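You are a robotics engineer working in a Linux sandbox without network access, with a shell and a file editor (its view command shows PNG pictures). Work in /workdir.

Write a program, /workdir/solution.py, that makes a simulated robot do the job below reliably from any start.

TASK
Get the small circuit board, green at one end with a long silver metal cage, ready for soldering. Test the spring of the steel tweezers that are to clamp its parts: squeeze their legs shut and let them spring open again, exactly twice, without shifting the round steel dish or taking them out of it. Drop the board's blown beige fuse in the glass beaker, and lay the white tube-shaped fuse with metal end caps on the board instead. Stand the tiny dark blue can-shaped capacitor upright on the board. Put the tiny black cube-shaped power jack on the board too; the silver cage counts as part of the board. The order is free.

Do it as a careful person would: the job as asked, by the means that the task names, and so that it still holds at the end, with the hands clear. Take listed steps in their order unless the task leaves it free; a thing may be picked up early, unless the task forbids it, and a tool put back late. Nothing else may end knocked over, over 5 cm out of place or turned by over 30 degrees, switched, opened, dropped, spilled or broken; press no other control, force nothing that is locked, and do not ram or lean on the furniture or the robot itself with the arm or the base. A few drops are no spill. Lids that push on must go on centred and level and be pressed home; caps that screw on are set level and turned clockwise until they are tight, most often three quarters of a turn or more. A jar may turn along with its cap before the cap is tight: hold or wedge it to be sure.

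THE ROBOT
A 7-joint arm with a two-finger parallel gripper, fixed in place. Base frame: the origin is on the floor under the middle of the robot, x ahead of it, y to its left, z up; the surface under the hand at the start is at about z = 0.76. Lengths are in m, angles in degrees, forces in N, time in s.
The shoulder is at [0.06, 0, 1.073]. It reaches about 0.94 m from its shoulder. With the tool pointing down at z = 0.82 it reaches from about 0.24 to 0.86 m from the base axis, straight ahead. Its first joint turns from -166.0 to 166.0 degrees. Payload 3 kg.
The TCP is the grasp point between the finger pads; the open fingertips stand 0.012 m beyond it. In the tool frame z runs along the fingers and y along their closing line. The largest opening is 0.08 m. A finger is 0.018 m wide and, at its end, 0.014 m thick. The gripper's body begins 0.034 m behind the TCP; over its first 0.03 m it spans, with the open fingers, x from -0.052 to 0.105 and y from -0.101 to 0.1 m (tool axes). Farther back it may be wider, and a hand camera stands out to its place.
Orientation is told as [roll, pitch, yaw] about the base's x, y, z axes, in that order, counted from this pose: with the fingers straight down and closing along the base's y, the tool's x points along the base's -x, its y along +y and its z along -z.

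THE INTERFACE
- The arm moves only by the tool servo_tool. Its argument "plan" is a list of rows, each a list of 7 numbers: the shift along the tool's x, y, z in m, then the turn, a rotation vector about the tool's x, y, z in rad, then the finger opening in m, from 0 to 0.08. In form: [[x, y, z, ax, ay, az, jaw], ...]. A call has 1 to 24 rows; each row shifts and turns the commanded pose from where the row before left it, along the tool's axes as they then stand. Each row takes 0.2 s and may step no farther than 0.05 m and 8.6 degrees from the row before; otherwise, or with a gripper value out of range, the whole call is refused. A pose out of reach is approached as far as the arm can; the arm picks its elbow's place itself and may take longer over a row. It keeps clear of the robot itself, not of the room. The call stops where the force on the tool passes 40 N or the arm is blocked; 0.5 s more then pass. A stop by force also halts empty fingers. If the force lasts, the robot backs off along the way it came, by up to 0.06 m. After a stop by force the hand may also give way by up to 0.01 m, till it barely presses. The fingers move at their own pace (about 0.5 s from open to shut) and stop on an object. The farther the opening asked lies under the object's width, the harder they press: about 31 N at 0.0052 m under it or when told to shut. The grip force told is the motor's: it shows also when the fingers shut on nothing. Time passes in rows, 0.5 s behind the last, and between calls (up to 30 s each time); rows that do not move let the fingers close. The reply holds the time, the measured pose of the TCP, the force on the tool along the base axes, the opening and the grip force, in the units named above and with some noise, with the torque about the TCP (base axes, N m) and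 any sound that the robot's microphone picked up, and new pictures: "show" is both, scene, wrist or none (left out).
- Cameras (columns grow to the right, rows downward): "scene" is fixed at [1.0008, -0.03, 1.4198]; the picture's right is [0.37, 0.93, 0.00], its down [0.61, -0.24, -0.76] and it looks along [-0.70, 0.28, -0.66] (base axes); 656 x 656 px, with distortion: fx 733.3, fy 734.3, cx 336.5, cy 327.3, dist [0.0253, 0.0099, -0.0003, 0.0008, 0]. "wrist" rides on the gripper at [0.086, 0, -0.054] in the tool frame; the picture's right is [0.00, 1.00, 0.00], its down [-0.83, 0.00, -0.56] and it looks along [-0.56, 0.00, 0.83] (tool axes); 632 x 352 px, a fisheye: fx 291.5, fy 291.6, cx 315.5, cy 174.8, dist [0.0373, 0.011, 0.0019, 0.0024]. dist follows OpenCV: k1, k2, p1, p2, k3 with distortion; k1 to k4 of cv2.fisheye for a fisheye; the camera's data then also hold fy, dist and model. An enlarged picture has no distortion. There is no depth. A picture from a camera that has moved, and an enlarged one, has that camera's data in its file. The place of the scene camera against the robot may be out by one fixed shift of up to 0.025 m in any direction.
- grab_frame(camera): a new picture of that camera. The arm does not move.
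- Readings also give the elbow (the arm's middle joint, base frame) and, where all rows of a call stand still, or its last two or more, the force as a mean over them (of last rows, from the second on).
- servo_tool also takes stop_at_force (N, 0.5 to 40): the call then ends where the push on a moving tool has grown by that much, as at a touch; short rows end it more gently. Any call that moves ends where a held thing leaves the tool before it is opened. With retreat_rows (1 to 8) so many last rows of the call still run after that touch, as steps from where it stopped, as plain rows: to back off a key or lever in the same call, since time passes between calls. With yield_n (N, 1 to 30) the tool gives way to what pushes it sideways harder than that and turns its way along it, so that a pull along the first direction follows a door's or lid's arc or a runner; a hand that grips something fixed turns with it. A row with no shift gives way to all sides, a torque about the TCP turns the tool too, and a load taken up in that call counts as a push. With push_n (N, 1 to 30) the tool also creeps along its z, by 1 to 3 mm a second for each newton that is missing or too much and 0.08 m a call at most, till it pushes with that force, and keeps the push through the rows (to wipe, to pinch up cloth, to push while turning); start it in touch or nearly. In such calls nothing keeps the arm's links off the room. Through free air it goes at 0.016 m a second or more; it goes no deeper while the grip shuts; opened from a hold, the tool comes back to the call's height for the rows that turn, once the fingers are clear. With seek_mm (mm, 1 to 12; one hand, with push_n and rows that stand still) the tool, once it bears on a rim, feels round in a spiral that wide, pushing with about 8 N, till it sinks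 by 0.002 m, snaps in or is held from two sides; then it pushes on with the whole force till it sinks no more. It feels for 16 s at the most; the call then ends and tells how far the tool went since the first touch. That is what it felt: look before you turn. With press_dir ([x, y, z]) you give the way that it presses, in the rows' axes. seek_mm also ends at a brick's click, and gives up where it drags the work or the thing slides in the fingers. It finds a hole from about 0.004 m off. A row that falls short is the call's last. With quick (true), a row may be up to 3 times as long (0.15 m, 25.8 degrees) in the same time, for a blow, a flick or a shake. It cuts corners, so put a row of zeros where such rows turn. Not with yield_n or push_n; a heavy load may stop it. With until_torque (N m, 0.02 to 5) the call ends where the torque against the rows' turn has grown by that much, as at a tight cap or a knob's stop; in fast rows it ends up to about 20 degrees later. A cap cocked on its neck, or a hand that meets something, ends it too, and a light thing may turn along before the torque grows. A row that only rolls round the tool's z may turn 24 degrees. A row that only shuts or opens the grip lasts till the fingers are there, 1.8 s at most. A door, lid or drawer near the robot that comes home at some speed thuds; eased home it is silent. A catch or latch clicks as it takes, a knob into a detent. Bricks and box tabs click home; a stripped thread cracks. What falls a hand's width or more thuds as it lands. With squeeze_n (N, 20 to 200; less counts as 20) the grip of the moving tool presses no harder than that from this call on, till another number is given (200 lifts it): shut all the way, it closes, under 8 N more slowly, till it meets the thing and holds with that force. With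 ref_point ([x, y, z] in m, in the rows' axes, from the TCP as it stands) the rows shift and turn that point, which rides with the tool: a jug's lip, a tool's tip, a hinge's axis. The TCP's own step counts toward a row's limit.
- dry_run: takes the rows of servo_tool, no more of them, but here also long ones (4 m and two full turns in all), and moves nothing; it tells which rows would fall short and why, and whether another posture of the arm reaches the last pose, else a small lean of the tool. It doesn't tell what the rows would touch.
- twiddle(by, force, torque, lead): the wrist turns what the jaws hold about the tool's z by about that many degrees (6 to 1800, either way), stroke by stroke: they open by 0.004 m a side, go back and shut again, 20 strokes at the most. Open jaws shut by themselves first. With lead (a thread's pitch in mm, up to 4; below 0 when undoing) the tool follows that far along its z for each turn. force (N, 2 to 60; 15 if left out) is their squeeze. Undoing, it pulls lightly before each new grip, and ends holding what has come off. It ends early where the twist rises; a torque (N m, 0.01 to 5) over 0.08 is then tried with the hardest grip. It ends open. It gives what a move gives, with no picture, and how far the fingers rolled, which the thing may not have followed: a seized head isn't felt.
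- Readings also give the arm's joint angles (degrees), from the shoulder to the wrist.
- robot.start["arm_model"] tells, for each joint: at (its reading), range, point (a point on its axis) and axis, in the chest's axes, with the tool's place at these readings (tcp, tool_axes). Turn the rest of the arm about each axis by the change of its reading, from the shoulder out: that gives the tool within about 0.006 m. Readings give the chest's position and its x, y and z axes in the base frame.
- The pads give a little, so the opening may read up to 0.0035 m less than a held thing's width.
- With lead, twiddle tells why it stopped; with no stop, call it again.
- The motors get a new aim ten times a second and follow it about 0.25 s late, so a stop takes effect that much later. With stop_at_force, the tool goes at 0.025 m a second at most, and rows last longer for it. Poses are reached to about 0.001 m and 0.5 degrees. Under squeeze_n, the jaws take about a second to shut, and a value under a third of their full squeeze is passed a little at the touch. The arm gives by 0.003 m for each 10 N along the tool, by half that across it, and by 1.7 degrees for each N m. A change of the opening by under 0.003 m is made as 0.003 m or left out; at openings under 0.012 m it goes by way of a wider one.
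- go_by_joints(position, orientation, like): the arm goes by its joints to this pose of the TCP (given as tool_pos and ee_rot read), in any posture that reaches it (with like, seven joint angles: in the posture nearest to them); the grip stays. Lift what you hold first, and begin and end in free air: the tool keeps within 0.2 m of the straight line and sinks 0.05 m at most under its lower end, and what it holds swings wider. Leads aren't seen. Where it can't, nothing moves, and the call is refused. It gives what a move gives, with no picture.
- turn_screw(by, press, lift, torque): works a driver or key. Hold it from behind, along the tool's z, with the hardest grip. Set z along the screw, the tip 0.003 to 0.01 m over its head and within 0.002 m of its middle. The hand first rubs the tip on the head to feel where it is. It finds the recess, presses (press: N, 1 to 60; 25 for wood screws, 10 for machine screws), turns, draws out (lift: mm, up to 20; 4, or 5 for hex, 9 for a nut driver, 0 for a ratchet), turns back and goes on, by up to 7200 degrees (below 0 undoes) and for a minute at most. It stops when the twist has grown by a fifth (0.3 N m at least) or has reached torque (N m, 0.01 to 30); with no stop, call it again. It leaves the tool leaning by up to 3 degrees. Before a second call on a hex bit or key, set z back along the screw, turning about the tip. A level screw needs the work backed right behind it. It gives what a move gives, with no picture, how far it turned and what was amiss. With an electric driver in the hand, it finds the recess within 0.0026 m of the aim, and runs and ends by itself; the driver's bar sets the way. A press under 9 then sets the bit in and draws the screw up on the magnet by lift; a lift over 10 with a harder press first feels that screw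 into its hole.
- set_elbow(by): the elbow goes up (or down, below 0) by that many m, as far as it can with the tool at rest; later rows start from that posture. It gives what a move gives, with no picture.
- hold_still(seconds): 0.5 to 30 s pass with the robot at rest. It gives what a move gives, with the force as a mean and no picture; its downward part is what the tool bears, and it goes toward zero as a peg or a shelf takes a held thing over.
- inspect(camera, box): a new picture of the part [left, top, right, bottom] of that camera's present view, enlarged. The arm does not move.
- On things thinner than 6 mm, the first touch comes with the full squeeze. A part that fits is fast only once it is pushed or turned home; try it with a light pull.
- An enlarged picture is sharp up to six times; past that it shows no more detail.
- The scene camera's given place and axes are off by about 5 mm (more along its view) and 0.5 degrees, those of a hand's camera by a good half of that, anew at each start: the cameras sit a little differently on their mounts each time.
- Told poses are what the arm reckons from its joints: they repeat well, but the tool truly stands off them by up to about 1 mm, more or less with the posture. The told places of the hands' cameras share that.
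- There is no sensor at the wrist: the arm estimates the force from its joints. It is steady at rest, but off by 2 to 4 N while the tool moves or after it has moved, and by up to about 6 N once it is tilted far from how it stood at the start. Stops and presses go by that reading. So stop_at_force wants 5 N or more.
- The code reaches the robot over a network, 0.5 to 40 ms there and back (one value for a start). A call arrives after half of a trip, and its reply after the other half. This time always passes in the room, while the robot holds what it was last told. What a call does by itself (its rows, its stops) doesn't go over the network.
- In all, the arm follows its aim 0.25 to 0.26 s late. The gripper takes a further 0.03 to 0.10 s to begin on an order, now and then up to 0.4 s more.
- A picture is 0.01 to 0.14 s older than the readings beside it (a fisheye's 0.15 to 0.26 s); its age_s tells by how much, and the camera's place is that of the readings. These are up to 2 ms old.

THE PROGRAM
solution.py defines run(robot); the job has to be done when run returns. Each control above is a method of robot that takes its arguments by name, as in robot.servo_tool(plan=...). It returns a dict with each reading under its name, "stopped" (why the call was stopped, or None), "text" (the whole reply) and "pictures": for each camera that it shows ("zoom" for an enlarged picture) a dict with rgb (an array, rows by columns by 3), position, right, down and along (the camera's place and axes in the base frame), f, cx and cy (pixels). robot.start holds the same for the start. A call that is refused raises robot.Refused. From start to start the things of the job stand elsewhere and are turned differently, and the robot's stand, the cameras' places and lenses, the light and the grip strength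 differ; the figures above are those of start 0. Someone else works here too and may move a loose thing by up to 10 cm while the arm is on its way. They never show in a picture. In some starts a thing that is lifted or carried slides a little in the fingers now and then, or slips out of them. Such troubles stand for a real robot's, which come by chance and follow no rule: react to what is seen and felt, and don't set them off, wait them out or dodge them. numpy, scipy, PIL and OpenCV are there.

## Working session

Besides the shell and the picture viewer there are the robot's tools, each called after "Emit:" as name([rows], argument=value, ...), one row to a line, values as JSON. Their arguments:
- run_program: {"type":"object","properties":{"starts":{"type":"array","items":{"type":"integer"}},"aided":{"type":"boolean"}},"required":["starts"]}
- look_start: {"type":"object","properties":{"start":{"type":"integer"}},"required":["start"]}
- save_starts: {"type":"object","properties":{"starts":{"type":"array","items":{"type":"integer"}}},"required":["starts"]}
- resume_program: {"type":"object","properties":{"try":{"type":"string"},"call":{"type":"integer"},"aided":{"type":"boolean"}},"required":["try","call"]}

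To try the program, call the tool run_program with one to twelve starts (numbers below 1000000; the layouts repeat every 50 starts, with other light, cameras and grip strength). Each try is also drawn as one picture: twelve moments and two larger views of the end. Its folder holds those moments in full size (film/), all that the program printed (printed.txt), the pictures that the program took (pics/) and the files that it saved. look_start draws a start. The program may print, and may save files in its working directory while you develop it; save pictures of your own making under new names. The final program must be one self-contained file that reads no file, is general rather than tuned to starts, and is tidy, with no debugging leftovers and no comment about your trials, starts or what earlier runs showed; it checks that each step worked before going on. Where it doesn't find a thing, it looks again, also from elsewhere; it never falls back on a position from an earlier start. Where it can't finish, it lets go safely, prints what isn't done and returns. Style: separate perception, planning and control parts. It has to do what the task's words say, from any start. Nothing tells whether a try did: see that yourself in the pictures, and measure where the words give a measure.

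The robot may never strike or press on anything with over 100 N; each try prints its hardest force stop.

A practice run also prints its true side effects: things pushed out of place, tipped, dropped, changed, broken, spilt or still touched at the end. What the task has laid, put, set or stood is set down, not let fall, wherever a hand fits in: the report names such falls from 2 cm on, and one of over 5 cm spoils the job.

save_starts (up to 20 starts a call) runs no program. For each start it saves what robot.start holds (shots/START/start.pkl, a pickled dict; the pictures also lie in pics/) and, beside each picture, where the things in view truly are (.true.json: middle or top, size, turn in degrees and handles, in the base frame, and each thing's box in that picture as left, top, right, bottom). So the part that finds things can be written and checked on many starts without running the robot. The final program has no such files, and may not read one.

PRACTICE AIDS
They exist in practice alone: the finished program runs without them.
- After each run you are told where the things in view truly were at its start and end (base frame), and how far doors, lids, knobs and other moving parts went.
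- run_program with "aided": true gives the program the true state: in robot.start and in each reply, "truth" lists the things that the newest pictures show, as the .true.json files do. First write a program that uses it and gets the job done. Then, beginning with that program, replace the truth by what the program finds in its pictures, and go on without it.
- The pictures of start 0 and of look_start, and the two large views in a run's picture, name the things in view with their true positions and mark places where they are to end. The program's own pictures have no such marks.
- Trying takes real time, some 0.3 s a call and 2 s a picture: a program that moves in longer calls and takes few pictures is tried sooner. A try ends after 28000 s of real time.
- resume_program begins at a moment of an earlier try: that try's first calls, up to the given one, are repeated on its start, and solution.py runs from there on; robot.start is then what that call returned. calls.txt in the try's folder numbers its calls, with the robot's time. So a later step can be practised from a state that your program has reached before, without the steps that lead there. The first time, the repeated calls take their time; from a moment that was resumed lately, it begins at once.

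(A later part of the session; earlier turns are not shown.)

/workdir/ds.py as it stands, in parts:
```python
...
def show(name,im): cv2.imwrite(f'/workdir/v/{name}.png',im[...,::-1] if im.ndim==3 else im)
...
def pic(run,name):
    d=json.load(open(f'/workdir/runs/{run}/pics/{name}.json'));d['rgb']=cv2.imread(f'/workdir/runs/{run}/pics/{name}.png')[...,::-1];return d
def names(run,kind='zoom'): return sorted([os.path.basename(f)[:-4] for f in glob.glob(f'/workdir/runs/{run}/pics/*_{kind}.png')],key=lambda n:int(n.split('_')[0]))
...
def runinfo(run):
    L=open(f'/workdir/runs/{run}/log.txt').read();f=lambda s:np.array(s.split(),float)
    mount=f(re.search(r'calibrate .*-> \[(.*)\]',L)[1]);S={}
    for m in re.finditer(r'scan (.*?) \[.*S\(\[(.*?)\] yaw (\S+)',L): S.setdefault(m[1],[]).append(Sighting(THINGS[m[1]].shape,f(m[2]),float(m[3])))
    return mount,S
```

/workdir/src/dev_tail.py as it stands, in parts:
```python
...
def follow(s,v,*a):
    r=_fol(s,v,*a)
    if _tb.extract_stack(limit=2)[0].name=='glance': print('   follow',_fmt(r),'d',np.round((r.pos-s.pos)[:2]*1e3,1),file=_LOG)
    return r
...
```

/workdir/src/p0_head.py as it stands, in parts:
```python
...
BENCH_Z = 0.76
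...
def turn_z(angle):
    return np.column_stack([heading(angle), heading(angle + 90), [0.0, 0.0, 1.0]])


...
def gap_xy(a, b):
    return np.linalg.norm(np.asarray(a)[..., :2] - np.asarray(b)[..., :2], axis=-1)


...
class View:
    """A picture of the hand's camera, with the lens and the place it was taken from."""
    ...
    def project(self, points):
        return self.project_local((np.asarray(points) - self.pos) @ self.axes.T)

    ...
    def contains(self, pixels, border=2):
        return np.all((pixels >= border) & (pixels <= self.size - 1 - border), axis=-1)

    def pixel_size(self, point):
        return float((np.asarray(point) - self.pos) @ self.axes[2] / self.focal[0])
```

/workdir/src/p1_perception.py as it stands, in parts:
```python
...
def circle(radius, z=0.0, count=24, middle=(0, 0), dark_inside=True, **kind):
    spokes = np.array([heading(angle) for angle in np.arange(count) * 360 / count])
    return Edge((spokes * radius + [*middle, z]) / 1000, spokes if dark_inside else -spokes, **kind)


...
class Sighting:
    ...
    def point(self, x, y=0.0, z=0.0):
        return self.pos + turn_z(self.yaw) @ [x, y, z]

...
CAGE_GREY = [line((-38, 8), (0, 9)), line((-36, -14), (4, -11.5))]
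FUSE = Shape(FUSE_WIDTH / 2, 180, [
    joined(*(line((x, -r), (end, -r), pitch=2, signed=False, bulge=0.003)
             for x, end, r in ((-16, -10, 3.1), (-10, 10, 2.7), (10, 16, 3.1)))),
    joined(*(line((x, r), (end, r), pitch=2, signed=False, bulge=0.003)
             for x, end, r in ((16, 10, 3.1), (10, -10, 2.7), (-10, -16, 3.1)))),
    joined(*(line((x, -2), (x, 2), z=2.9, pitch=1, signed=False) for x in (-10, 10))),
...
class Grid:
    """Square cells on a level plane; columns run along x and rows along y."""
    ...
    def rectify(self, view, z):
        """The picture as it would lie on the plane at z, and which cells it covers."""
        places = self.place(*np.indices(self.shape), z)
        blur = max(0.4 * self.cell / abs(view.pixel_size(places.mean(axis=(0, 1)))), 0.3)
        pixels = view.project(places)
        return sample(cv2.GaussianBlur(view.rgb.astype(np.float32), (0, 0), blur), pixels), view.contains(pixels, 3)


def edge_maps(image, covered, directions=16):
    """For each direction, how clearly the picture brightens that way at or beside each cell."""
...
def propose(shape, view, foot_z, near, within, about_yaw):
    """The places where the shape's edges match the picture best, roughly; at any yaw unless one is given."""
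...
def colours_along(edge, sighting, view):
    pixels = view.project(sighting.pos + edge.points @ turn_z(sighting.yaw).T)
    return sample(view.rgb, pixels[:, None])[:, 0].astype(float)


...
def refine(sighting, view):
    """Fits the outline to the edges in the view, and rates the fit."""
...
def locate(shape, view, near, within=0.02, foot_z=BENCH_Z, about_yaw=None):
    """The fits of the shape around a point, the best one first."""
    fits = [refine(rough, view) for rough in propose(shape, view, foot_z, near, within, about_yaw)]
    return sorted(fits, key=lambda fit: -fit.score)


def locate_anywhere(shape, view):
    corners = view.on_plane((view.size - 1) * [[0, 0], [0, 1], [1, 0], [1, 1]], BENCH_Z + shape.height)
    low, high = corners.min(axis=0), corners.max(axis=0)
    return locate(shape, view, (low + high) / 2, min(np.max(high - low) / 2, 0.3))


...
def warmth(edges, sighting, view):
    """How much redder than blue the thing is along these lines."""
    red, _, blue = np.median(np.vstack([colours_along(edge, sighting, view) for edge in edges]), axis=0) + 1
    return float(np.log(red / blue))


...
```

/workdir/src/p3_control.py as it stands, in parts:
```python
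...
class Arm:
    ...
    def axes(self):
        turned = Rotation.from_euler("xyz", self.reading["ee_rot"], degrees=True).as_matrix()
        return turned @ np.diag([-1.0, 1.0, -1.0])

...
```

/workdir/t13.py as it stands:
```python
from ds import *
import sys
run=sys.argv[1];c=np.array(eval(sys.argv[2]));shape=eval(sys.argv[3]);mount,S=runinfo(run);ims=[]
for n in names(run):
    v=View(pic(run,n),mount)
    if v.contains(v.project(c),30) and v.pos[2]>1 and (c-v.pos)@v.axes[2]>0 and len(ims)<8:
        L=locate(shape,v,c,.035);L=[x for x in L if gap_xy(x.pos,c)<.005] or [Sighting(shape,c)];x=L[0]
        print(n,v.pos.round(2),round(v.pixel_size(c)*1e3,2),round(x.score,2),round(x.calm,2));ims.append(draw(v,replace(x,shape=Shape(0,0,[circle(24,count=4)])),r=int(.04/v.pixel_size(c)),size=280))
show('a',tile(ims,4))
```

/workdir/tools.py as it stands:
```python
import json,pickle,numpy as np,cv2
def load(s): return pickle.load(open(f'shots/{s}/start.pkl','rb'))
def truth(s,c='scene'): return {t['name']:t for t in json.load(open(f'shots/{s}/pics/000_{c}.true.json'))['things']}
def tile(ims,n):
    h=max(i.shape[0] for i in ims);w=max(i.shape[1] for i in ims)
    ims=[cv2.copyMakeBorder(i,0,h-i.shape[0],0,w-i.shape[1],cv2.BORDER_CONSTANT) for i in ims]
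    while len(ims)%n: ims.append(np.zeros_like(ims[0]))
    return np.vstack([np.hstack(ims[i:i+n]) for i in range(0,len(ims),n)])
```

```bash
cd /workdir; for s in 64 69 58; do echo == $s; cat runs/014_start$s/printed.txt; grep -v "^   follow" runs/014_start$s/log.txt | cut -c1-190 | grep -v "set_jaws\|plan_" | sed -n '8,200p' | grep -B3 -A6 -E "RAISED|None$" | grep -v "pick_up.*None\|^--" | head -40; done
```

```text
== 64
Trouble in move_part: the jaws did not close on the white fuse
The board is ready for soldering.
128 scan beige fuse [0.4146 0.461  0.766 ] 0 -> S([0.4153 0.4607 0.7692] yaw 133.9 sc 0.77)
135 approach beige fuse . -> M([0.4153 0.4611 0.779 ] yaw 135 lean 0 open 0.0204 cost 0.43 90)
136 lower_onto P([0.4153 0.4611 0.779 ] 135 0) -> -0.0003
145 approach beaker . -> M([0.232  0.5065 0.832 ] yaw 60 lean 0 open 0.0163 cost 0.03 )
146 lower_onto P([0.232  0.5065 0.832 ] 60 0) -> -0.0005
149 hints white fuse [., .] -> [[0.4799 0.5818 0.7632], [0.382  0.4652 0.7632]]
   recognise white fuse S([0.4651 0.5646 0.7632] yaw 35.6 sc 0.43)
154 scan white fuse [0.4799 0.5818 0.7632] 0 -> None
   recognise white fuse S([0.3821 0.4631 0.7692] yaw 138.7 sc 0.55)
   recognise white fuse S([0.3823 0.4632 0.7692] yaw 139.2 sc 0.55)
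166 scan white fuse [0.382  0.4652 0.7632] 0 -> None
   recognise white fuse S([-0.0427  0.5989  0.7632] yaw 0.0 sc 0.00)
171 scan white fuse [-0.0427  0.5989  0.7632] 0 -> None
175 hints white fuse [., .] -> [[0.5307 0.5291 0.7632], [0.4375 0.4407 0.7632]]
   recognise white fuse S([0.5275 0.5345 0.7632] yaw 49.9 sc 0.45)
180 scan white fuse [0.5307 0.5291 0.7632] 0 -> None
   recognise white fuse S([0.4355 0.4393 0.7692] yaw 53.2 sc 0.63)
   recognise white fuse S([0.4356 0.4395 0.7692] yaw 53.2 sc 0.62)
192 scan white fuse [0.4375 0.4407 0.7632] 0 -> S([0.4356 0.4395 0.7692] yaw 53.2 sc 0.62)
199 approach white fuse . -> M([0.4364 0.4398 0.7807] yaw 53 lean -20 open 0.0204 cost 2.44 90)
200 lower_onto P([0.4364 0.4398 0.7807] 53 -20) -> -0.0003
202 pick_up RAISED Setback('the jaws did not close on the white fuse')
203 recover -> None
   recognise white fuse S([0.4354 0.439  0.7692] yaw 53.4 sc 0.58)
   recognise white fuse S([0.4356 0.4394 0.7692] yaw 53.3 sc 0.60)
215 scan white fuse [0.4364 0.4398 0.7692] 0 -> None
219 hints white fuse [., .] -> [[0.4794 0.5847 0.7632], [0.4373 0.441  0.7632]]
   recognise white fuse S([0.4662 0.5662 0.7632] yaw 39.2 sc 0.42)
224 scan white fuse [0.4794 0.5847 0.7632] 0 -> None
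   recognise white fuse S([0.4355 0.4392 0.7692] yaw 53.3 sc 0.57)
   recognise white fuse S([0.4356 0.4395 0.7692] yaw 53.3 sc 0.60)
236 scan white fuse [0.4373 0.441  0.7632] 0 -> None
   recognise white fuse S([0.3942 0.5863 0.7632] yaw 0.0 sc 0.00)
241 scan white fuse [0.3942 0.5863 0.7632] 0 -> None
260 hints white fuse [., .] -> [[0.48   0.582  0.7632], [0.3826 0.4805 0.7632]]
   recognise white fuse S([0.468  0.5668 0.7632] yaw 35.4 sc 0.48)
266 scan white fuse [0.48   0.582  0.7632] 0 -> None
   recognise white fuse S([0.3821 0.4633 0.7692] yaw 139.5 sc 0.51)
   recognise white fuse S([0.3815 0.4804 0.7692] yaw 49.7 sc 0.49)
278 scan white fuse [0.3826 0.4805 0.7632] 0 -> None
== 69
Lost sight of the board; looking again.
Lost sight of the board; looking again.
The board is ready for soldering.
128 scan beige fuse [0.3527 0.4106 0.766 ] 0 -> S([0.3531 0.4102 0.7692] yaw 135.2 sc 0.79)
135 approach beige fuse . -> M([0.3528 0.4103 0.779 ] yaw 136 lean 0 open 0.0204 cost 0.43 90)
136 lower_onto P([0.3528 0.4103 0.779 ] 136 0) -> -0.0005
145 approach beaker . -> M([0.2702 0.496  0.832 ] yaw 60 lean 0 open 0.0163 cost 0.01 )
146 lower_onto P([0.2702 0.496  0.832 ] 60 0) -> -0.0001
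149 hints white fuse [., .] -> [[0.5488 0.41   0.7632], [0.4204 0.5366 0.7632]]
161 scan white fuse [0.5488 0.41   0.7632] 0 -> S([0.5477 0.4097 0.7632] yaw 142.8 sc 0.86)
168 approach white fuse . -> M([0.5472 0.4092 0.773 ] yaw -37 lean 0 open 0.0204 cost 0.37 90)
169 lower_onto P([0.5472 0.4092 0.773 ] -37 0) -> 0.0005
192 scan board [0.3662 0.3965 0.766 ] 0 -> S([0.3667 0.3963 0.766 ] yaw 315.0 sc 1.00)
198 approach board . -> M([0.3489 0.4097 0.7795] yaw 135 lean 0 open 0.0163 cost 0.43 )
199 lower_onto P([0.3489 0.4097 0.7765] 135 0) -> 0.0026
202 hints power jack [., .] -> [[0.4392 0.135  0.771 ], [ 0.618  -0.0257  0.771 ]]
215 scan power jack [0.4392 0.135  0.771 ] 0 -> S([0.4393 0.1352 0.771 ] yaw 100.7 sc 0.99)
222 approach power jack . -> M([0.4392 0.1353 0.775 ] yaw 11 lean 0 open 0.0252 cost 0.03 0)
223 lower_onto P([0.4392 0.1353 0.775 ] 11 0) -> 0.0004
233 approach board . -> M([0.3289 0.4299 0.7814] yaw 135 lean 0 open 0.0210 cost 0.73 )
234 servo_tool !! stopped in row 7: the force on the tool changed by as much as was asked; the commanded pose now lies on the row's line, as far along as the tool got [0.3282, 0.4297, 0.7806
234 lower_onto P([0.3289 0.4299 0.7784] 135 0) -> 0.0022
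238 hints capacitor [., .] -> [[0.7293 0.1822 0.776 ], [-0.0467  0.7905  0.776 ]]
251 scan capacitor [0.7293 0.1822 0.776 ] 0 -> S([0.7293 0.1824 0.776 ] yaw 0.0 sc 0.97)
258 approach capacitor . -> M([0.7293 0.1824 0.778 ] yaw 15 lean 0 open 0.0240 cost 0.00 0)
259 lower_onto P([0.7293 0.1824 0.778 ] 15 0) -> 0.0002
282 scan board [0.3664 0.3966 0.766 ] 0 -> S([0.3668 0.3966 0.766 ] yaw 315.0 sc 0.90)
288 approach board . -> M([0.3679 0.3911 0.7842] yaw 135 lean 0 open 0.0200 cost 0.44 )
289 servo_tool !! stopped in row 7: the force on the tool changed by as much as was asked; the commanded pose now lies on the row's line, as far along as the tool got [0.3685, 0.3912, 0.7839
289 lower_onto P([0.3679 0.3911 0.7812] 135 0) -> 0.0027
305 scan beaker [0.2702 0.496  0.815 ] 0 -> S([0.2702 0.4958 0.815 ] yaw -0.0 sc 0.91)
317 scan board [0.3664 0.3968 0.766 ] 0 -> S([0.3667 0.3967 0.766 ] yaw 314.9 sc 0.81)
== 58
Lost sight of the white fuse; looking again.
The board is ready for soldering.
128 scan beige fuse [0.5302 0.346  0.766 ] 0 -> S([0.5308 0.3456 0.7692] yaw 135.4 sc 0.76)
135 approach beige fuse . -> M([0.5306 0.3458 0.779 ] yaw -45 lean 0 open 0.0204 cost 0.45 90)
136 lower_onto P([0.5306 0.3458 0.779 ] -45 0) -> -0.0001
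145 approach beaker . -> M([0.376  0.3634 0.832 ] yaw 45 lean 0 open 0.0163 cost 0.01 )
146 lower_onto P([0.376  0.3634 0.832 ] 45 0) -> -0.0005
149 hints white fuse [., .] -> [[0.8095 0.2416 0.7632], [0.5997 0.472  0.7632]]
   recognise white fuse S([0.8048 0.2349 0.7632] yaw 146.5 sc 0.39)
154 scan white fuse [0.8095 0.2416 0.7632] 0 -> None
   recognise white fuse S([0.5788 0.4475 0.7632] yaw 34.8 sc 0.00)
159 scan white fuse [0.5997 0.472  0.7632] 0 -> None
   recognise white fuse S([0.3109 0.6796 0.7632] yaw 54.3 sc 0.43)
164 scan white fuse [0.2955 0.6668 0.7632] 0 -> None
169 hints white fuse [., .] -> [[0.8232 0.1596 0.7632], [0.8239 0.4221 0.7632]]
181 scan white fuse [0.8232 0.1596 0.7632] 0 -> S([0.823  0.1597 0.7632] yaw 125.9 sc 0.69)
   recognise white fuse S([0.8232 0.1597 0.7632] yaw 125.2 sc 0.62)
   recognise white fuse S([0.8231 0.1597 0.7632] yaw 125.6 sc 0.65)
200 scan white fuse [0.8231 0.16   0.7632] 0 -> S([0.8231 0.1597 0.7632] yaw 125.6 sc 0.65)
207 approach white fuse . -> M([0.8231 0.1602 0.773 ] yaw 35 lean 0 open 0.0460 cost 7.38 0)
208 lower_onto P([0.8231 0.1602 0.773 ] 35 0) -> -0.0002
217 approach board . -> M([0.5264 0.3451 0.7788] yaw 45 lean -0 open 0.0420 cost 0.06 )
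218 servo_tool !! stopped in row 7: the force on the tool changed by as much as was asked; the commanded pose now lies on the row's line, as far along as the tool got [0.5272, 0.3449, 0.7785
218 lower_onto P([0.5264 0.3451 0.7758] 45 -0) -> 0.0027
222 hints power jack [., .] -> [[0.6275 0.2162 0.771 ], [0.5716 0.3056 0.771 ]]
234 scan power jack [0.6275 0.2162 0.771 ] 0 -> S([0.6277 0.2161 0.771 ] yaw 91.6 sc 0.98)
241 approach power jack . -> M([0.6277 0.2165 0.775 ] yaw 2 lean 0 open 0.0252 cost 0.09 0)
242 lower_onto P([0.6277 0.2165 0.775 ] 2 0) -> -0.0005
251 approach board . -> M([0.5066 0.3651 0.7805] yaw -45 lean 0 open 0.0210 cost 1.24 )
252 lower_onto P([0.5066 0.3651 0.7775] -45 0) -> 0.0025
255 hints capacitor [., .] -> [[0.7105 0.3    0.776 ]]
267 scan capacitor [0.7105 0.3    0.776 ] 0 -> S([0.7107 0.3005 0.776 ] yaw 0.0 sc 0.92)
274 approach capacitor . -> M([0.7106 0.3007 0.778 ] yaw 25 lean 0 open 0.0240 cost 0.01 0)
275 lower_onto P([0.7106 0.3007 0.778 ] 25 0) -> -0.0004
284 approach board . -> M([0.5454 0.3264 0.7836] yaw -45 lean 0 open 0.0200 cost 0.38 )
285 servo_tool !! stopped in row 7: the force on the tool changed by as much as was asked; the commanded pose now lies on the row's line, as far along as the tool got [0.5456, 0.3265, 0.7831
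285 lower_onto P([0.5454 0.3264 0.7806] -45 0) -> 0.0025
301 scan beaker [0.376  0.3634 0.815 ] 0 -> S([0.3759 0.3632 0.815 ] yaw -0.0 sc 0.94)
313 scan board [0.544  0.3321 0.766 ] 0 -> S([0.5443 0.3317 0.766 ] yaw 314.8 sc 0.79)
   recognise beige fuse S([0.3698 0.3688 0.7722] yaw 43.5 sc 0.82)
```

```bash
cd /workdir; grep -v "^   follow" runs/014_start64/log.txt | cut -c1-190 | grep -v "set_jaws\|plan_" | sed -n '/^278 /,$p' | head -30; ls runs/014_start64; cat runs/014_start64/*.txt | grep -i -E "fuse" | tail -5 | cut -c1-300; python - <<'E'
import json,glob
for f in glob.glob('/workdir/shots/14/pics/*scene*.true.json'):
    d=json.load(open(f)); print(str(d)[:2500])
E
```

```text
278 scan white fuse [0.3826 0.4805 0.7632] 0 -> None
   recognise white fuse S([0.4638 0.5647 0.7632] yaw 32.8 sc 0.49)
   recognise white fuse S([0.4635 0.5639 0.7632] yaw 33.6 sc 0.50)
290 scan white fuse [0.4639 0.5627 0.7632] 0 -> None
   recognise white fuse S([0.6601 0.1815 0.7782] yaw 132.2 sc 0.36)
295 scan white fuse [0.6591 0.1785 0.7632] 0 -> None
339 hints white fuse [., .] -> [[0.7272 0.381  0.7632], [0.3813 0.4833 0.7632]]
352 scan white fuse [0.7272 0.381  0.7632] 70 -> S([0.7276 0.3814 0.7632] yaw 112.1 sc 0.80)
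359 approach white fuse . -> M([0.7273 0.3814 0.773 ] yaw 108 lean 0 open 0.0225 cost 0.60 90)
360 lower_onto P([0.7273 0.3814 0.773 ] 108 0) -> -0.0004
362 pick_up white fuse -> None
369 approach board . -> M([0.4112 0.4606 0.7786] yaw 135 lean -0 open 0.0163 cost 0.43 )
370 servo_tool !! stopped in row 7: the force on the tool changed by as much as was asked; the commanded pose now lies on the row's line, as far along as the tool got [0.4107, 0.461, 0.7781]
370 lower_onto P([0.4112 0.4606 0.7756] 135 -0) -> 0.0025
374 hints power jack [., .] -> [[0.363  0.3981 0.771 ], [0.4664 0.4356 0.771 ]]
386 scan power jack [0.363  0.3981 0.771 ] 0 -> S([0.3623 0.3979 0.771 ] yaw 147.5 sc 0.98)
393 approach power jack . -> M([0.363  0.3983 0.775 ] yaw 57 lean 0 open 0.0252 cost 0.05 0)
394 lower_onto P([0.363  0.3983 0.775 ] 57 0) -> 0.0003
396 pick_up power jack -> None
403 approach board . -> M([0.3915 0.4804 0.7813] yaw 135 lean -0 open 0.0210 cost 0.42 )
404 lower_onto P([0.3915 0.4804 0.7783] 135 -0) -> 0.0026
407 hints capacitor [., .] -> [[0.7617 0.1894 0.776 ], [ 0.2601 -0.1197  0.776 ]]
420 scan capacitor [0.7617 0.1894 0.776 ] 0 -> S([0.7618 0.1894 0.776 ] yaw 0.0 sc 0.94)
427 approach capacitor . -> M([0.763  0.1895 0.778 ] yaw 10 lean 0 open 0.0240 cost 0.04 0)
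428 lower_onto P([0.763  0.1895 0.778 ] 10 0) -> -0.0001
430 pick_up capacitor -> None
438 approach board . -> M([0.4306 0.4416 0.7839] yaw 135 lean 0 open 0.0200 cost 0.45 )
439 servo_tool !! stopped in row 7: the force on the tool changed by as much as was asked; the commanded pose now lies on the row's line, as far along as the tool got [0.4308, 0.4414, 0.7832
439 lower_onto P([0.4306 0.4416 0.7809] 135 0) -> 0.0023
455 scan beaker [0.232  0.5065 0.815 ] 0 -> S([0.2318 0.5061 0.815 ] yaw -0.0 sc 0.92)
bench_085_plan_squeezes.pkl
bench_128_plan_grasps.pkl
bench_138_plan_drops.pkl
bench_192_plan_grasps.pkl
bench_352_plan_grasps.pkl
bench_362_plan_placings.pkl
bench_386_plan_grasps.pkl
bench_396_plan_placings.pkl
bench_420_plan_grasps.pkl
bench_430_plan_placings.pkl
calls.txt
film
film.png
log.txt
pics
printed.txt
solution.py
   recognise beige fuse S([0.2302 0.5065 0.7722] yaw 59.9 sc 0.89)
471 is_in_place beige fuse -> True
   recognise white fuse S([0.4113 0.4604 0.7692] yaw 134.6 sc 0.80)
475 is_in_place white fuse -> True
Trouble in move_part: the jaws did not close on the white fuse
{'time_s': 0.0, 'things': [{'name': 'tweezers leg', 'centre': [0.629, 0.212, 0.778], 'moves': 'turns', 'axis': [0.0, 0.0, 1.0], 'pivot': [0.597, 0.249, 0.778], 'now': -0.0, 'shut_open': [0.0, 5.0], 'box': [390, 471, 411, 558]}, {'name': 'beige ceramic fuse', 'centre': [0.416, 0.461, 0.769], 'size': [0.032, 0.006, 0.006], 'yaw': -45.0, 'tilt': 0, 'foot_top_z': [0.766, 0.772], 'box': [353, 304, 362, 322]}, {'name': 'small glass beaker', 'centre': [0.232, 0.506, 0.788], 'size': [0.052, 0.051, 0.055], 'yaw': 172.0, 'tilt': 0, 'foot_top_z': [0.76, 0.815], 'box': [261, 221, 293, 266]}, {'name': 'blue capacitor', 'centre': [0.762, 0.19, 0.77], 'size': [0.01, 0.01, 0.021], 'yaw': 72.0, 'tilt':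 0, 'foot_top_z': [0.76, 0.781], 'box': [487, 581, 499, 595]}, {'name': 'card slot board', 'centre': [0.43, 0.447, 0.763], 'size': [0.126, 0.048, 0.006], 'yaw': -45.0, 'tilt': 0, 'foot_top_z': [0.76, 0.766], 'box': [337, 294, 386, 359]}, {'name': 'white ceramic fuse', 'centre': [0.728, 0.381, 0.763], 'size': [0.032, 0.006, 0.006], 'yaw': -68.0, 'tilt': 0, 'foot_top_z': [0.76, 0.766], 'box': [525, 439, 530, 462]}, {'name': 'spare power jack', 'centre': [0.363, 0.398, 0.765], 'size': [0.011, 0.014, 0.011], 'yaw': -32.0, 'tilt': 0, 'foot_top_z': [0.76, 0.771], 'box': [300, 321, 312, 332]}, {'name': 'black test lead', 'centre': [0.096, 0.745, 0.767], 'corners': [[0.234, 0.742, 0.765], [-0.002, 0.767, 0.799], [0.0, 0.733, 0.778], [0.234, 0.742, 0.765]], 'top_z': 0.8, 'box': [250, 122, 355, 184]}, {'name': 'red test lead plug', 'centre': [0.012, 0.754, 0.794], 'size': [0.006, 0.006, 0.009], 'yaw': -46.0, 'tilt': 0, 'foot_top_z': [0.789, 0.798]}, {'name': 'black test lead plug', 'centre': [-0.002, 0.767, 0.794], 'size': [0.006, 0.006, 0.009], 'yaw': -46.0, 'tilt': 0, 'foot_top_z': [0.789, 0.798]}, {'name': 'multimeter dial', 'centre': [0.029, 0.8, 0.79], 'handles': [[0.029, 0.8, 0.794]], 'moves': 'turns', 'axis': [0.0, 0.0, -1.0], 'pivot': [0.029, 0.8, 0.793], 'now': 0.0, 'shut_open': [0.0, 144.0], 'box': [273, 119, 293, 130]}, {'name': 'red test lead', 'centre': [0.065, 0.804, 0.779], 'corners': [[0.21, 0.767, 0.765], [0.026, 0.86, 0.783], [-0.017, 0.815, 0.787], [0.21, 0.767, 0.765]], 'top_z': 0.801, 'box': [261, 109, 351, 172]}, {'name': 'coin cell', 'centre': [0.402, 0.588, 0.762], 'size': [0.02, 0.02, 0.003], 'yaw': -45.0, 'tilt': 0, 'foot_top_z': [0.76, 0.763], 'box': [384, 261, 397, 271]}, {'name': 'black test probe', 'centre': [0.274, 0.781, 0.765], 'size': [0.11, 0.01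, 0.01
```

```bash
cd /workdir; python t13.py 014_start64 "[0.7276,0.3814,0.7632]" FUSE; cp v/a.png v/b.png; python t13.py 014_start58 "[0.823,0.1597,0.7632]" FUSE; python - <<'E'
import cv2,numpy as np
a=cv2.imread('/workdir/v/a.png');b=cv2.imread('/workdir/v/b.png');w=max(a.shape[1],b.shape[1])
cv2.imwrite('/workdir/v/a.png',np.vstack([np.pad(x,((0,0),(0,w-x.shape[1]),(0,0))) for x in (b,a)]))
E
```

```text
018_zoom [0.48 0.33 1.17] 0.75 0.74 0.86
046_zoom [0.28 0.54 1.  ] 0.41 0.7 0.52
085_zoom [0.55 0.13 1.12] 0.45 0.72 0.84
099_zoom [0.54 0.13 1.12] 0.45 0.68 0.8
286_zoom [0.48 0.33 1.17] 0.75 0.25 0.88
353_zoom [0.61 0.12 1.12] 0.68 0.66 0.78
366_zoom [0.59 0.31 1.12] 0.62 0.85 0.88
378_zoom [0.76 0.14 1.12] 0.32 0.75 0.9
019_zoom [0.58 0.03 1.17] 0.76 0.46 0.72
077_zoom [0.63 0.08 1.12] 0.4 0.34 0.78
080_zoom [0.59 0.09 1.12] 0.39 0.29 0.79
083_zoom [0.64 0.12 1.12] 0.41 0.58 0.8
086_zoom [0.65 0.03 1.12] 0.41 0.32 0.75
090_zoom [0.63 0.07 1.12] 0.4 0.34 0.78
093_zoom [0.59 0.09 1.12] 0.39 0.37 0.8
096_zoom [0.64 0.12 1.12] 0.41 0.63 0.79
```

View /workdir/v/a.png

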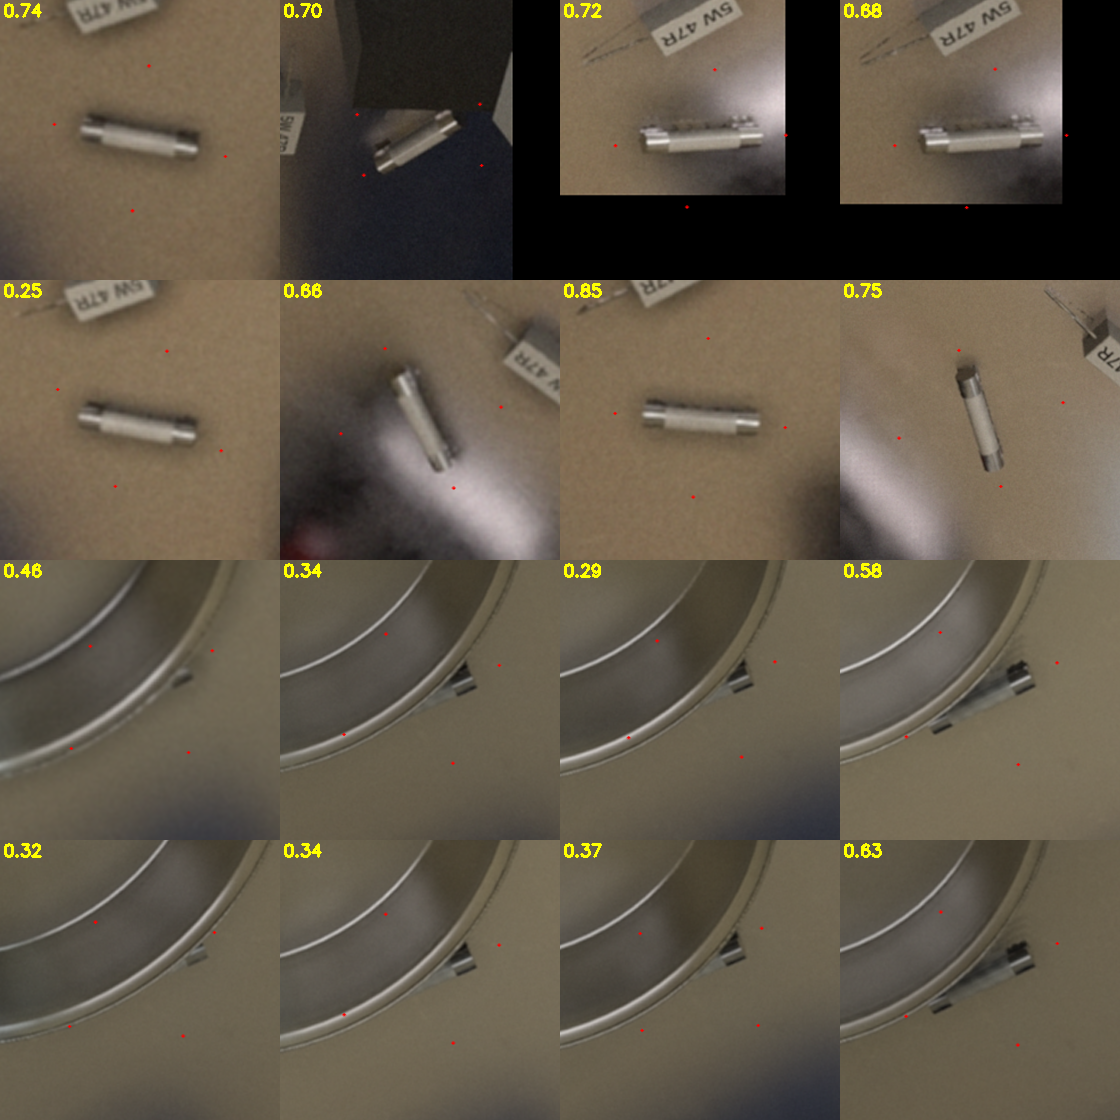

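```bash
cd /workdir; cat > t14.py <<'E'
from ds import *
run='014_start64';mount,S=runinfo(run);c=np.array([0.7276,0.3814,0.7632])
board=S['board'][0]
for n in names(run):
    v=View(pic(run,n),mount)
    k=int(n.split('_')[0])
    if 25<k<65 and v.contains(v.project(board.point(-.02)),30) and v.pixel_size(board.pos)<.0004:
        f=follow(board,v);print(n,'cage',round(f.score,2),round(warmth(CAGE_GREY,f,v),3), np.median(colours_along(CAGE_GREY[0],f,v),axis=0))
    if v.contains(v.project(c),30) and v.pos[2]>1 and (c-v.pos)@v.axes[2]>0 and k<400:
        L=locate(FUSE,v,c,.02)[0]
        A=[(i,round(x.score,2),round(x.calm,2)) for i,x in enumerate(locate_anywhere(FUSE,v)) if gap_xy(x.pos,c)<.005] if v.pixel_size(c)>.0006 else None
        print(n,'fuse',round(L.score,2),round(L.yaw),round(warmth(FUSE.plain,L,v),3),np.median(colours_along(FUSE.plain[1],L,v),axis=0),A)
E
python t14.py
```

```text
018_zoom fuse 0.74 112 0.177 [154. 143. 128.] [(0, 0.74, 0.85), (22, 0.23, 0.87)]
027_zoom cage 0.99 0.239 [110.  99.  86.]
030_zoom cage 0.98 0.256 [113. 100.  86.]
034_zoom cage 0.99 0.263 [104.  94.  81.]
037_zoom cage 0.99 0.228 [104.  95.  82.]
042_zoom cage 0.99 0.241 [109.  98.  85.]
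045_zoom cage 0.99 0.278 [98. 89. 74.]
046_zoom fuse 0.7 112 0.196 [128. 119. 105.] None
048_zoom cage 0.98 0.256 [119. 108.  93.]
052_zoom cage 0.97 0.187 [111. 102.  92.]
055_zoom cage 0.98 0.198 [100.  91.  83.]
062_zoom cage 0.99 0.239 [104.  94.  82.]
085_zoom fuse 0.72 112 0.168 [161. 150. 136.] None
099_zoom fuse 0.68 111 0.174 [149. 139. 125.] None
286_zoom fuse 0.35 29 0.421 [130. 111.  85.] [(9, 0.29, 0.88)]
353_zoom fuse 0.66 111 0.152 [148. 139. 127.] [(0, 0.66, 0.77)]
366_zoom fuse 0.85 112 0.168 [154. 144. 130.] [(0, 0.85, 0.88)]
378_zoom fuse 0.75 112 0.156 [158. 148. 135.] None
381_zoom fuse 0.75 110 0.155 [168. 158. 143.] None
384_zoom fuse 0.79 112 0.159 [169. 159. 144.] None
387_zoom fuse 0.87 112 0.162 [153. 143. 130.] None
```

```bash
cd /workdir; cat > t14.py <<'E'
from ds import *
run='014_start64';mount,S=runinfo(run);c=np.array([0.7276,0.3814,0.7632])
for n in ('018_zoom','286_zoom'):
    v=View(pic(run,n),mount)
    print(n,v.size,v.pos)
    for d in (0,.0002,.0004):
        P=propose(FUSE,v,BENCH_Z,c+d,.02,None)
        for p in P[:3]:
            r=refine(p,v);print('  ',(p.pos-c).round(4),round(p.yaw),'->',(r.pos-c).round(4),round(r.yaw),round(r.score,2))
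    r=refine(Sighting(FUSE,c,112),v);print((r.pos-c).round(4),r.yaw,r.score)
E
python t14.py; grep -n "pics/01[6-9]\|pics/28[4-8]" runs/014_start64/calls.txt | head; sed -n 1,5p runs/014_start64/calls.txt
```

```text
018_zoom [632 632] [0.47806986 0.33059705 1.17103688]
   [-0.0036 -0.0021 -0.    ] 129 -> [-0.0028 -0.0009 -0.    ] 128 0.22
   [-0.0058 -0.0021 -0.    ] 109 -> [-0.0067 -0.003  -0.    ] 109 0.39
   [ 0.0001 -0.0006 -0.    ] 116 -> [-0.0008 -0.001  -0.    ] 112 0.74
   [-0.0034 -0.0019 -0.    ] 129 -> [-0.0027 -0.0009 -0.    ] 128 0.23
   [-0.0056 -0.0026 -0.    ] 116 -> [-0.0067 -0.0031 -0.    ] 111 0.43
   [ 0.0003 -0.0004 -0.    ] 116 -> [-0.0008 -0.001  -0.    ] 112 0.74
   [-0.0054 -0.0024 -0.    ] 109 -> [-0.0066 -0.0031 -0.    ] 110 0.39
   [-0.0032 -0.0017 -0.    ] 129 -> [-0.0027 -0.0009 -0.    ] 128 0.23
   [-0.0002 -0.001  -0.    ] 116 -> [-0.0008 -0.001  -0.    ] 112 0.74
[-0.0008 -0.001   0.    ] 112.3280265869561 0.7373353720907514
286_zoom [632 632] [0.47707112 0.33107362 1.17193597]
   [-0.0035 -0.0013 -0.    ] 100 -> [-0.0028 -0.0014 -0.    ] 100 0.25
   [-0.0028  0.004  -0.    ] 120 -> [-0.0027  0.0046 -0.    ] 113 0.26
   [-0.0073  0.004  -0.    ] 107 -> [-0.0081  0.0032 -0.    ] 106 0.19
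   [-0.0033 -0.0018 -0.    ] 100 -> [-0.0023 -0.0013 -0.    ] 97 0.25
   [-0.0063 -0.0026 -0.    ] 107 -> [-0.0064 -0.0027 -0.    ] 109 0.45
   [-0.0026  0.0042 -0.    ] 120 -> [-0.0027  0.0046 -0.    ] 113 0.26
   [-0.0039 -0.0016 -0.    ] 100 -> [-0.0037 -0.0014 -0.    ] 97 0.14
   [-0.0016 -0.0009 -0.    ] 100 -> [-0.0007 -0.001  -0.    ] 104 0.51
   [-0.0061 -0.0024 -0.    ] 107 -> [-0.0064 -0.0027 -0.    ] 109 0.45
[-0.0004 -0.0009  0.    ] 112.12923509037893 0.754905638989974
1 0.8 s servo_tool
2 4.7 s servo_tool
3 4.8 s inspect
4 8.1 s servo_tool
5 8.2 s inspect
```

```bash
cd /workdir; cat > t14.py <<'E'
from ds import *
run='014_start64';mount,S=runinfo(run);c=np.array([0.7276,0.3814,0.7632]);ims=[]
for n in ('018_zoom','286_zoom'):
    v=View(pic(run,n),mount)
    r=refine(Sighting(FUSE,c,112),v)
    cell=v.pixel_size(c);g=Grid(c-.025,c+.025,cell)
    for lev in (0,.0029):
        im,cov=g.rectify(v,c[2]+lev);m=edge_maps(im,cov)
        k=6;A=cv2.resize(im.astype(np.uint8),None,fx=k,fy=k,interpolation=cv2.INTER_NEAREST);B=cv2.cvtColor(cv2.resize((m.max(0)*255).astype(np.uint8),None,fx=k,fy=k,interpolation=cv2.INTER_NEAREST),cv2.COLOR_GRAY2RGB)
        P=r.pos+FUSE.points@turn_z(r.yaw).T
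        for p,q in zip(P,FUSE.points):
            if abs(q[2]-lev)<1e-5:
                u=((p[:2]-g.low)/cell+.5)*k
                cv2.circle(A,tuple(map(int,u)),2,(255,0,0),-1);cv2.circle(B,tuple(map(int,u+k/2)),2,(255,0,0),-1)
        ims+=[A[:380,:380],B[:380,:380]]
show('a',tile(ims,4))
E
python t14.py
```

```text
(no output)
```

View /workdir/v/a.png

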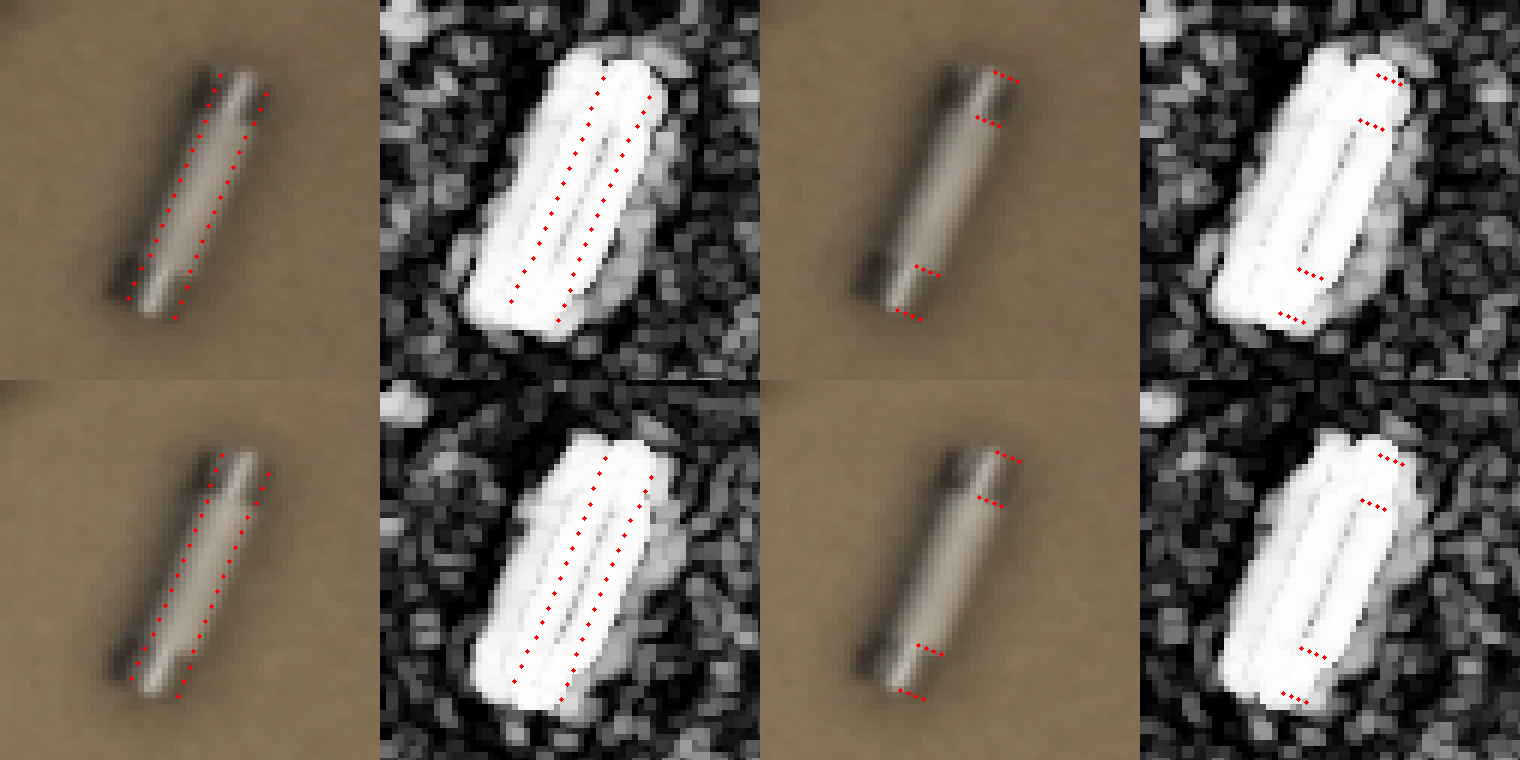

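```bash
cd /workdir; nproc; ls shots; ls runs | wc -l; cat > bm.py <<'E'
from ds import *
import sys
from multiprocessing import Pool
TN={'white fuse':'white ceramic fuse','power jack':'spare power jack','capacitor':'blue capacitor','beaker':'small glass beaker','beige fuse':'beige ceramic fuse'}
def truth(layout):
    T={}
    for f in glob.glob(f'/workdir/shots/{layout}/pics/*.true.json'):
        for t in json.load(open(f))['things']: T[t['name']]=t
    return T
def runs(*pre): return sorted(os.path.basename(os.path.dirname(f)) for p in pre for f in glob.glob(f'/workdir/runs/{p}_start*/log.txt') if 'calibrate' in open(f).read())
def layout(run): return int(run.split('start')[1])%50
E
python - <<'E'
import sys;sys.path.insert(0,'/workdir')
from bm import *
print(runs('009','010','011','012','013','014'))
print(sorted(truth(12)))
for l in range(20):
    T=truth(l);print(l,[np.round(T[n]['centre'][:2],2).tolist() if n in T else None for n in TN.values()])
E
python t13.py 014_start62 "$(python -c "
from bm import *
c=truth(12)['blue capacitor']['centre'];print([c[0],c[1],.776])")" CAPACITOR
```

```text
2
0
1
10
11
12
13
14
15
16
17
18
19
2
3
4
5
6
7
8
9
48
['009_start0', '009_start15', '011_start10', '011_start13', '011_start15', '011_start2', '011_start3', '011_start4', '014_start55', '014_start56', '014_start57', '014_start58', '014_start59', '014_start61', '014_start62', '014_start64', '014_start66', '014_start67', '014_start68', '014_start69']
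['beige ceramic fuse', 'blue capacitor', 'card slot board', 'small glass beaker', 'spare power jack', 'steel parts dish', 'steel tweezers', 'tweezers leg', 'white ceramic fuse']
0 [[0.72, 0.31], [0.49, 0.08], [0.61, 0.36], [0.29, 0.25], [0.39, 0.42]]
1 [[0.48, 0.42], [0.61, 0.25], [0.66, 0.3], [0.19, 0.35], [0.45, 0.36]]
2 [[0.82, 0.14], [0.45, -0.16], [0.75, -0.13], [0.38, 0.09], [0.57, 0.1]]
3 [[0.46, 0.59], [0.33, 0.23], [0.61, 0.3], [0.2, 0.34], [0.37, 0.44]]
4 [[0.66, 0.41], [0.45, 0.21], [0.63, 0.35], [0.33, 0.46], [0.48, 0.33]]
5 [[0.55, 0.34], [0.43, 0.26], [0.57, 0.3], [0.46, 0.21], [0.44, 0.37]]
6 [[0.72, 0.34], [0.35, 0.23], [0.6, 0.4], [0.36, 0.49], [0.44, 0.36]]
7 [[0.71, -0.26], [0.45, -0.16], [0.64, -0.14], [0.45, -0.0], [0.53, 0.04]]
8 [[0.82, 0.16], [0.63, 0.22], [0.71, 0.3], [0.38, 0.36], [0.53, 0.35]]
9 [[0.71, 0.38], [0.46, 0.39], [0.69, 0.26], [0.34, 0.31], [0.35, 0.46]]
10 [[0.78, -0.32], [0.6, -0.24], [0.79, -0.39], [0.6, 0.15], [0.57, -0.04]]
11 [[0.45, 0.68], [0.19, 0.39], [0.49, 0.46], [0.28, 0.34], [0.27, 0.54]]
12 [[0.78, 0.36], [0.53, 0.24], [0.69, 0.42], [0.28, 0.42], [0.45, 0.36]]
13 [[0.57, 0.42], [0.26, 0.37], [0.67, 0.34], [0.19, 0.45], [0.34, 0.47]]
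14 [[0.73, 0.38], [0.36, 0.4], [0.76, 0.19], [0.23, 0.51], [0.42, 0.46]]
15 [[0.83, 0.36], [0.6, 0.17], [0.64, 0.33], [0.33, 0.28], [0.54, 0.34]]
16 [[0.58, 0.52], [0.35, 0.24], [0.53, 0.46], [0.27, 0.48], [0.35, 0.41]]
17 [[0.56, 0.39], [0.35, 0.11], [0.66, 0.37], [0.27, 0.33], [0.3, 0.44]]
18 [[0.56, 0.55], [0.44, 0.26], [0.66, 0.31], [0.26, 0.37], [0.5, 0.37]]
19 [[0.55, 0.41], [0.44, 0.14], [0.73, 0.18], [0.27, 0.5], [0.35, 0.41]]
018_zoom [0.41 0.4  1.18] 0.72 0.45 0.47
021_zoom [0.54 0.2  1.17] 0.72 0.27 0.37
273_zoom [0.42 0.4  1.17] 0.71 0.38 0.47
276_zoom [0.54 0.2  1.17] 0.72 0.18 0.34
305_zoom [0.58 0.21 1.13] 0.61 0.22 0.37
307_zoom [0.62 0.04 1.12] 0.79 0.25 0.33
315_zoom [0.6  0.26 1.12] 0.59 0.37 0.4
317_zoom [0.52 0.4  1.12] 0.59 0.5 0.51
```

View /workdir/v/a.png

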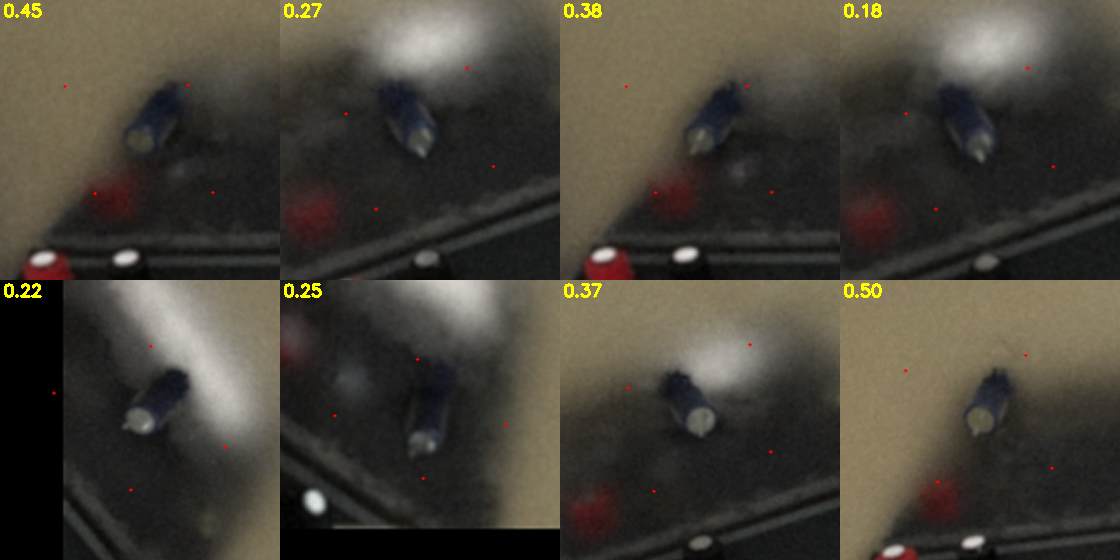

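```bash
cd /workdir; cat > bm1.py <<'E'
from bm import *
import time
cv2.setNumThreads(1)
def survey_views(run,mount):
    V=[View(pic(run,n),mount) for n in names(run)[:9]]
    return V
def one(a):
    run,name,jit=a;mount,S=runinfo(run);th=THINGS[name];c=np.array(truth(layout(run))[TN[name]]['centre'])
    rng=np.random.default_rng(jit);mount=mount+(rng.normal(size=6)*3e-4 if jit else 0)
    t=time.process_time();V=survey_views(run,mount)
    fits=[(f,v) for v in V for f in locate_anywhere(th.shape,v) if .28<np.hypot(*f.pos[:2])<.97]
    if name=='white fuse':
        b=np.array(truth(layout(run))[TN['beige fuse']]['centre']);fits=[x for x in fits if gap_xy(x[0].pos,b)>.02]
    fits=sorted([f for f,v in fits],key=lambda f:-f.score*f.calm);K=[]
    for f in fits:
        if all(gap_xy(f.pos,o.pos)>.02 for o in K):K.append(f)
    r=[i for i,f in enumerate(K) if gap_xy(f.pos,c)<.012];F=[f for f in K if gap_xy(f.pos,c)>=.012]
    per=sorted([round(f.score*f.calm,2) for f in fits if gap_xy(f.pos,c)<.012],reverse=True)[:2]
    return run,name,r[0] if r else None,per,round(F[0].score*F[0].calm,2) if F else 0,F[0].pos[:2].round(3) if F else 0,round(time.process_time()-t,1)
if __name__=='__main__':
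    R=runs(*sys.argv[2].split(','));J=[(r,n,j) for n in sys.argv[1].split(',') for r in R for j in range(int(sys.argv[3]))]
    with Pool(2) as p: O=p.map(one,J,1)
    for n in sys.argv[1].split(','):
        o=[x for x in O if x[1]==n];m=np.array([(x[3] or [0])[0]-x[4] for x in o])
        print(n,'n',len(o),'ranks',[x[2] for x in o if x[2]!=0],'true med',np.median([(x[3] or [0])[0] for x in o]),'false med',np.median([x[4] for x in o]),'margin',np.sort(m).round(2)[:8],'cpu',np.mean([x[6] for x in o]).round(1))
        for i in np.argsort(m)[:5]: print('   ',o[i][0],*o[i][2:6])
E
time python bm1.py "white fuse,power jack,capacitor,beaker" 009,011,014 1
```

```text
white fuse n 20 ranks [5, 3] true med 0.665 false med 0.41 margin [-0.09 -0.08  0.02  0.04  0.18  0.23  0.24  0.24] cpu 10.1
    014_start62 3 [0.33, 0.22] 0.42 [0.726 0.258]
    014_start58 5 [0.33, 0.27] 0.41 [0.486 0.665]
    014_start66 0 [0.43] 0.41 [0.45  0.702]
    011_start4 0 [0.48, 0.43] 0.44 [0.542 0.283]
    014_start64 0 [0.63, 0.35] 0.45 [0.48  0.582]
power jack n 20 ranks [] true med 0.8300000000000001 false med 0.32 margin [0.22 0.25 0.27 0.28 0.29 0.31 0.39 0.46] cpu 8.1
    009_start0 0 [0.56, 0.55] 0.34 [ 0.752 -0.101]
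    014_start64 0 [0.57, 0.08] 0.32 [0.462 0.437]
    011_start2 0 [0.61, 0.59] 0.34 [ 0.81  -0.396]
    014_start68 0 [0.6, 0.59] 0.32 [0.287 0.249]
    011_start4 0 [0.61, 0.09] 0.32 [0.527 0.306]
capacitor n 20 ranks [19, 1] true med 0.565 false med 0.28500000000000003 margin [-0.04 -0.03  0.07  0.11  0.16  0.21  0.21  0.22] cpu 6.8
    014_start62 19 [0.2] 0.24 [0.173 0.737]
    014_start67 1 [0.27, 0.21] 0.3 [0.177 0.663]
    014_start64 0 [0.33, 0.15] 0.26 [0.352 0.9  ]
    011_start2 0 [0.37, 0.14] 0.26 [0.899 0.314]
    011_start10 0 [0.45, 0.27] 0.29 [0.839 0.337]
beaker n 20 ranks [] true med 0.725 false med 0.265 margin [0.32 0.39 0.41 0.42 0.42 0.44 0.44 0.44] cpu 7.0
    014_start59 0 [0.71, 0.31] 0.39 [0.583 0.474]
    014_start66 0 [0.65] 0.26 [0.601 0.527]
    009_start15 0 [0.69, 0.45] 0.28 [0.642 0.483]
    009_start0 0 [0.69, 0.65] 0.27 [0.602 0.46 ]
    011_start4 0 [0.63, 0.39] 0.21 [0.546 0.518]
real	5m27.119s
user	9m17.988s
sys	1m22.698s
```

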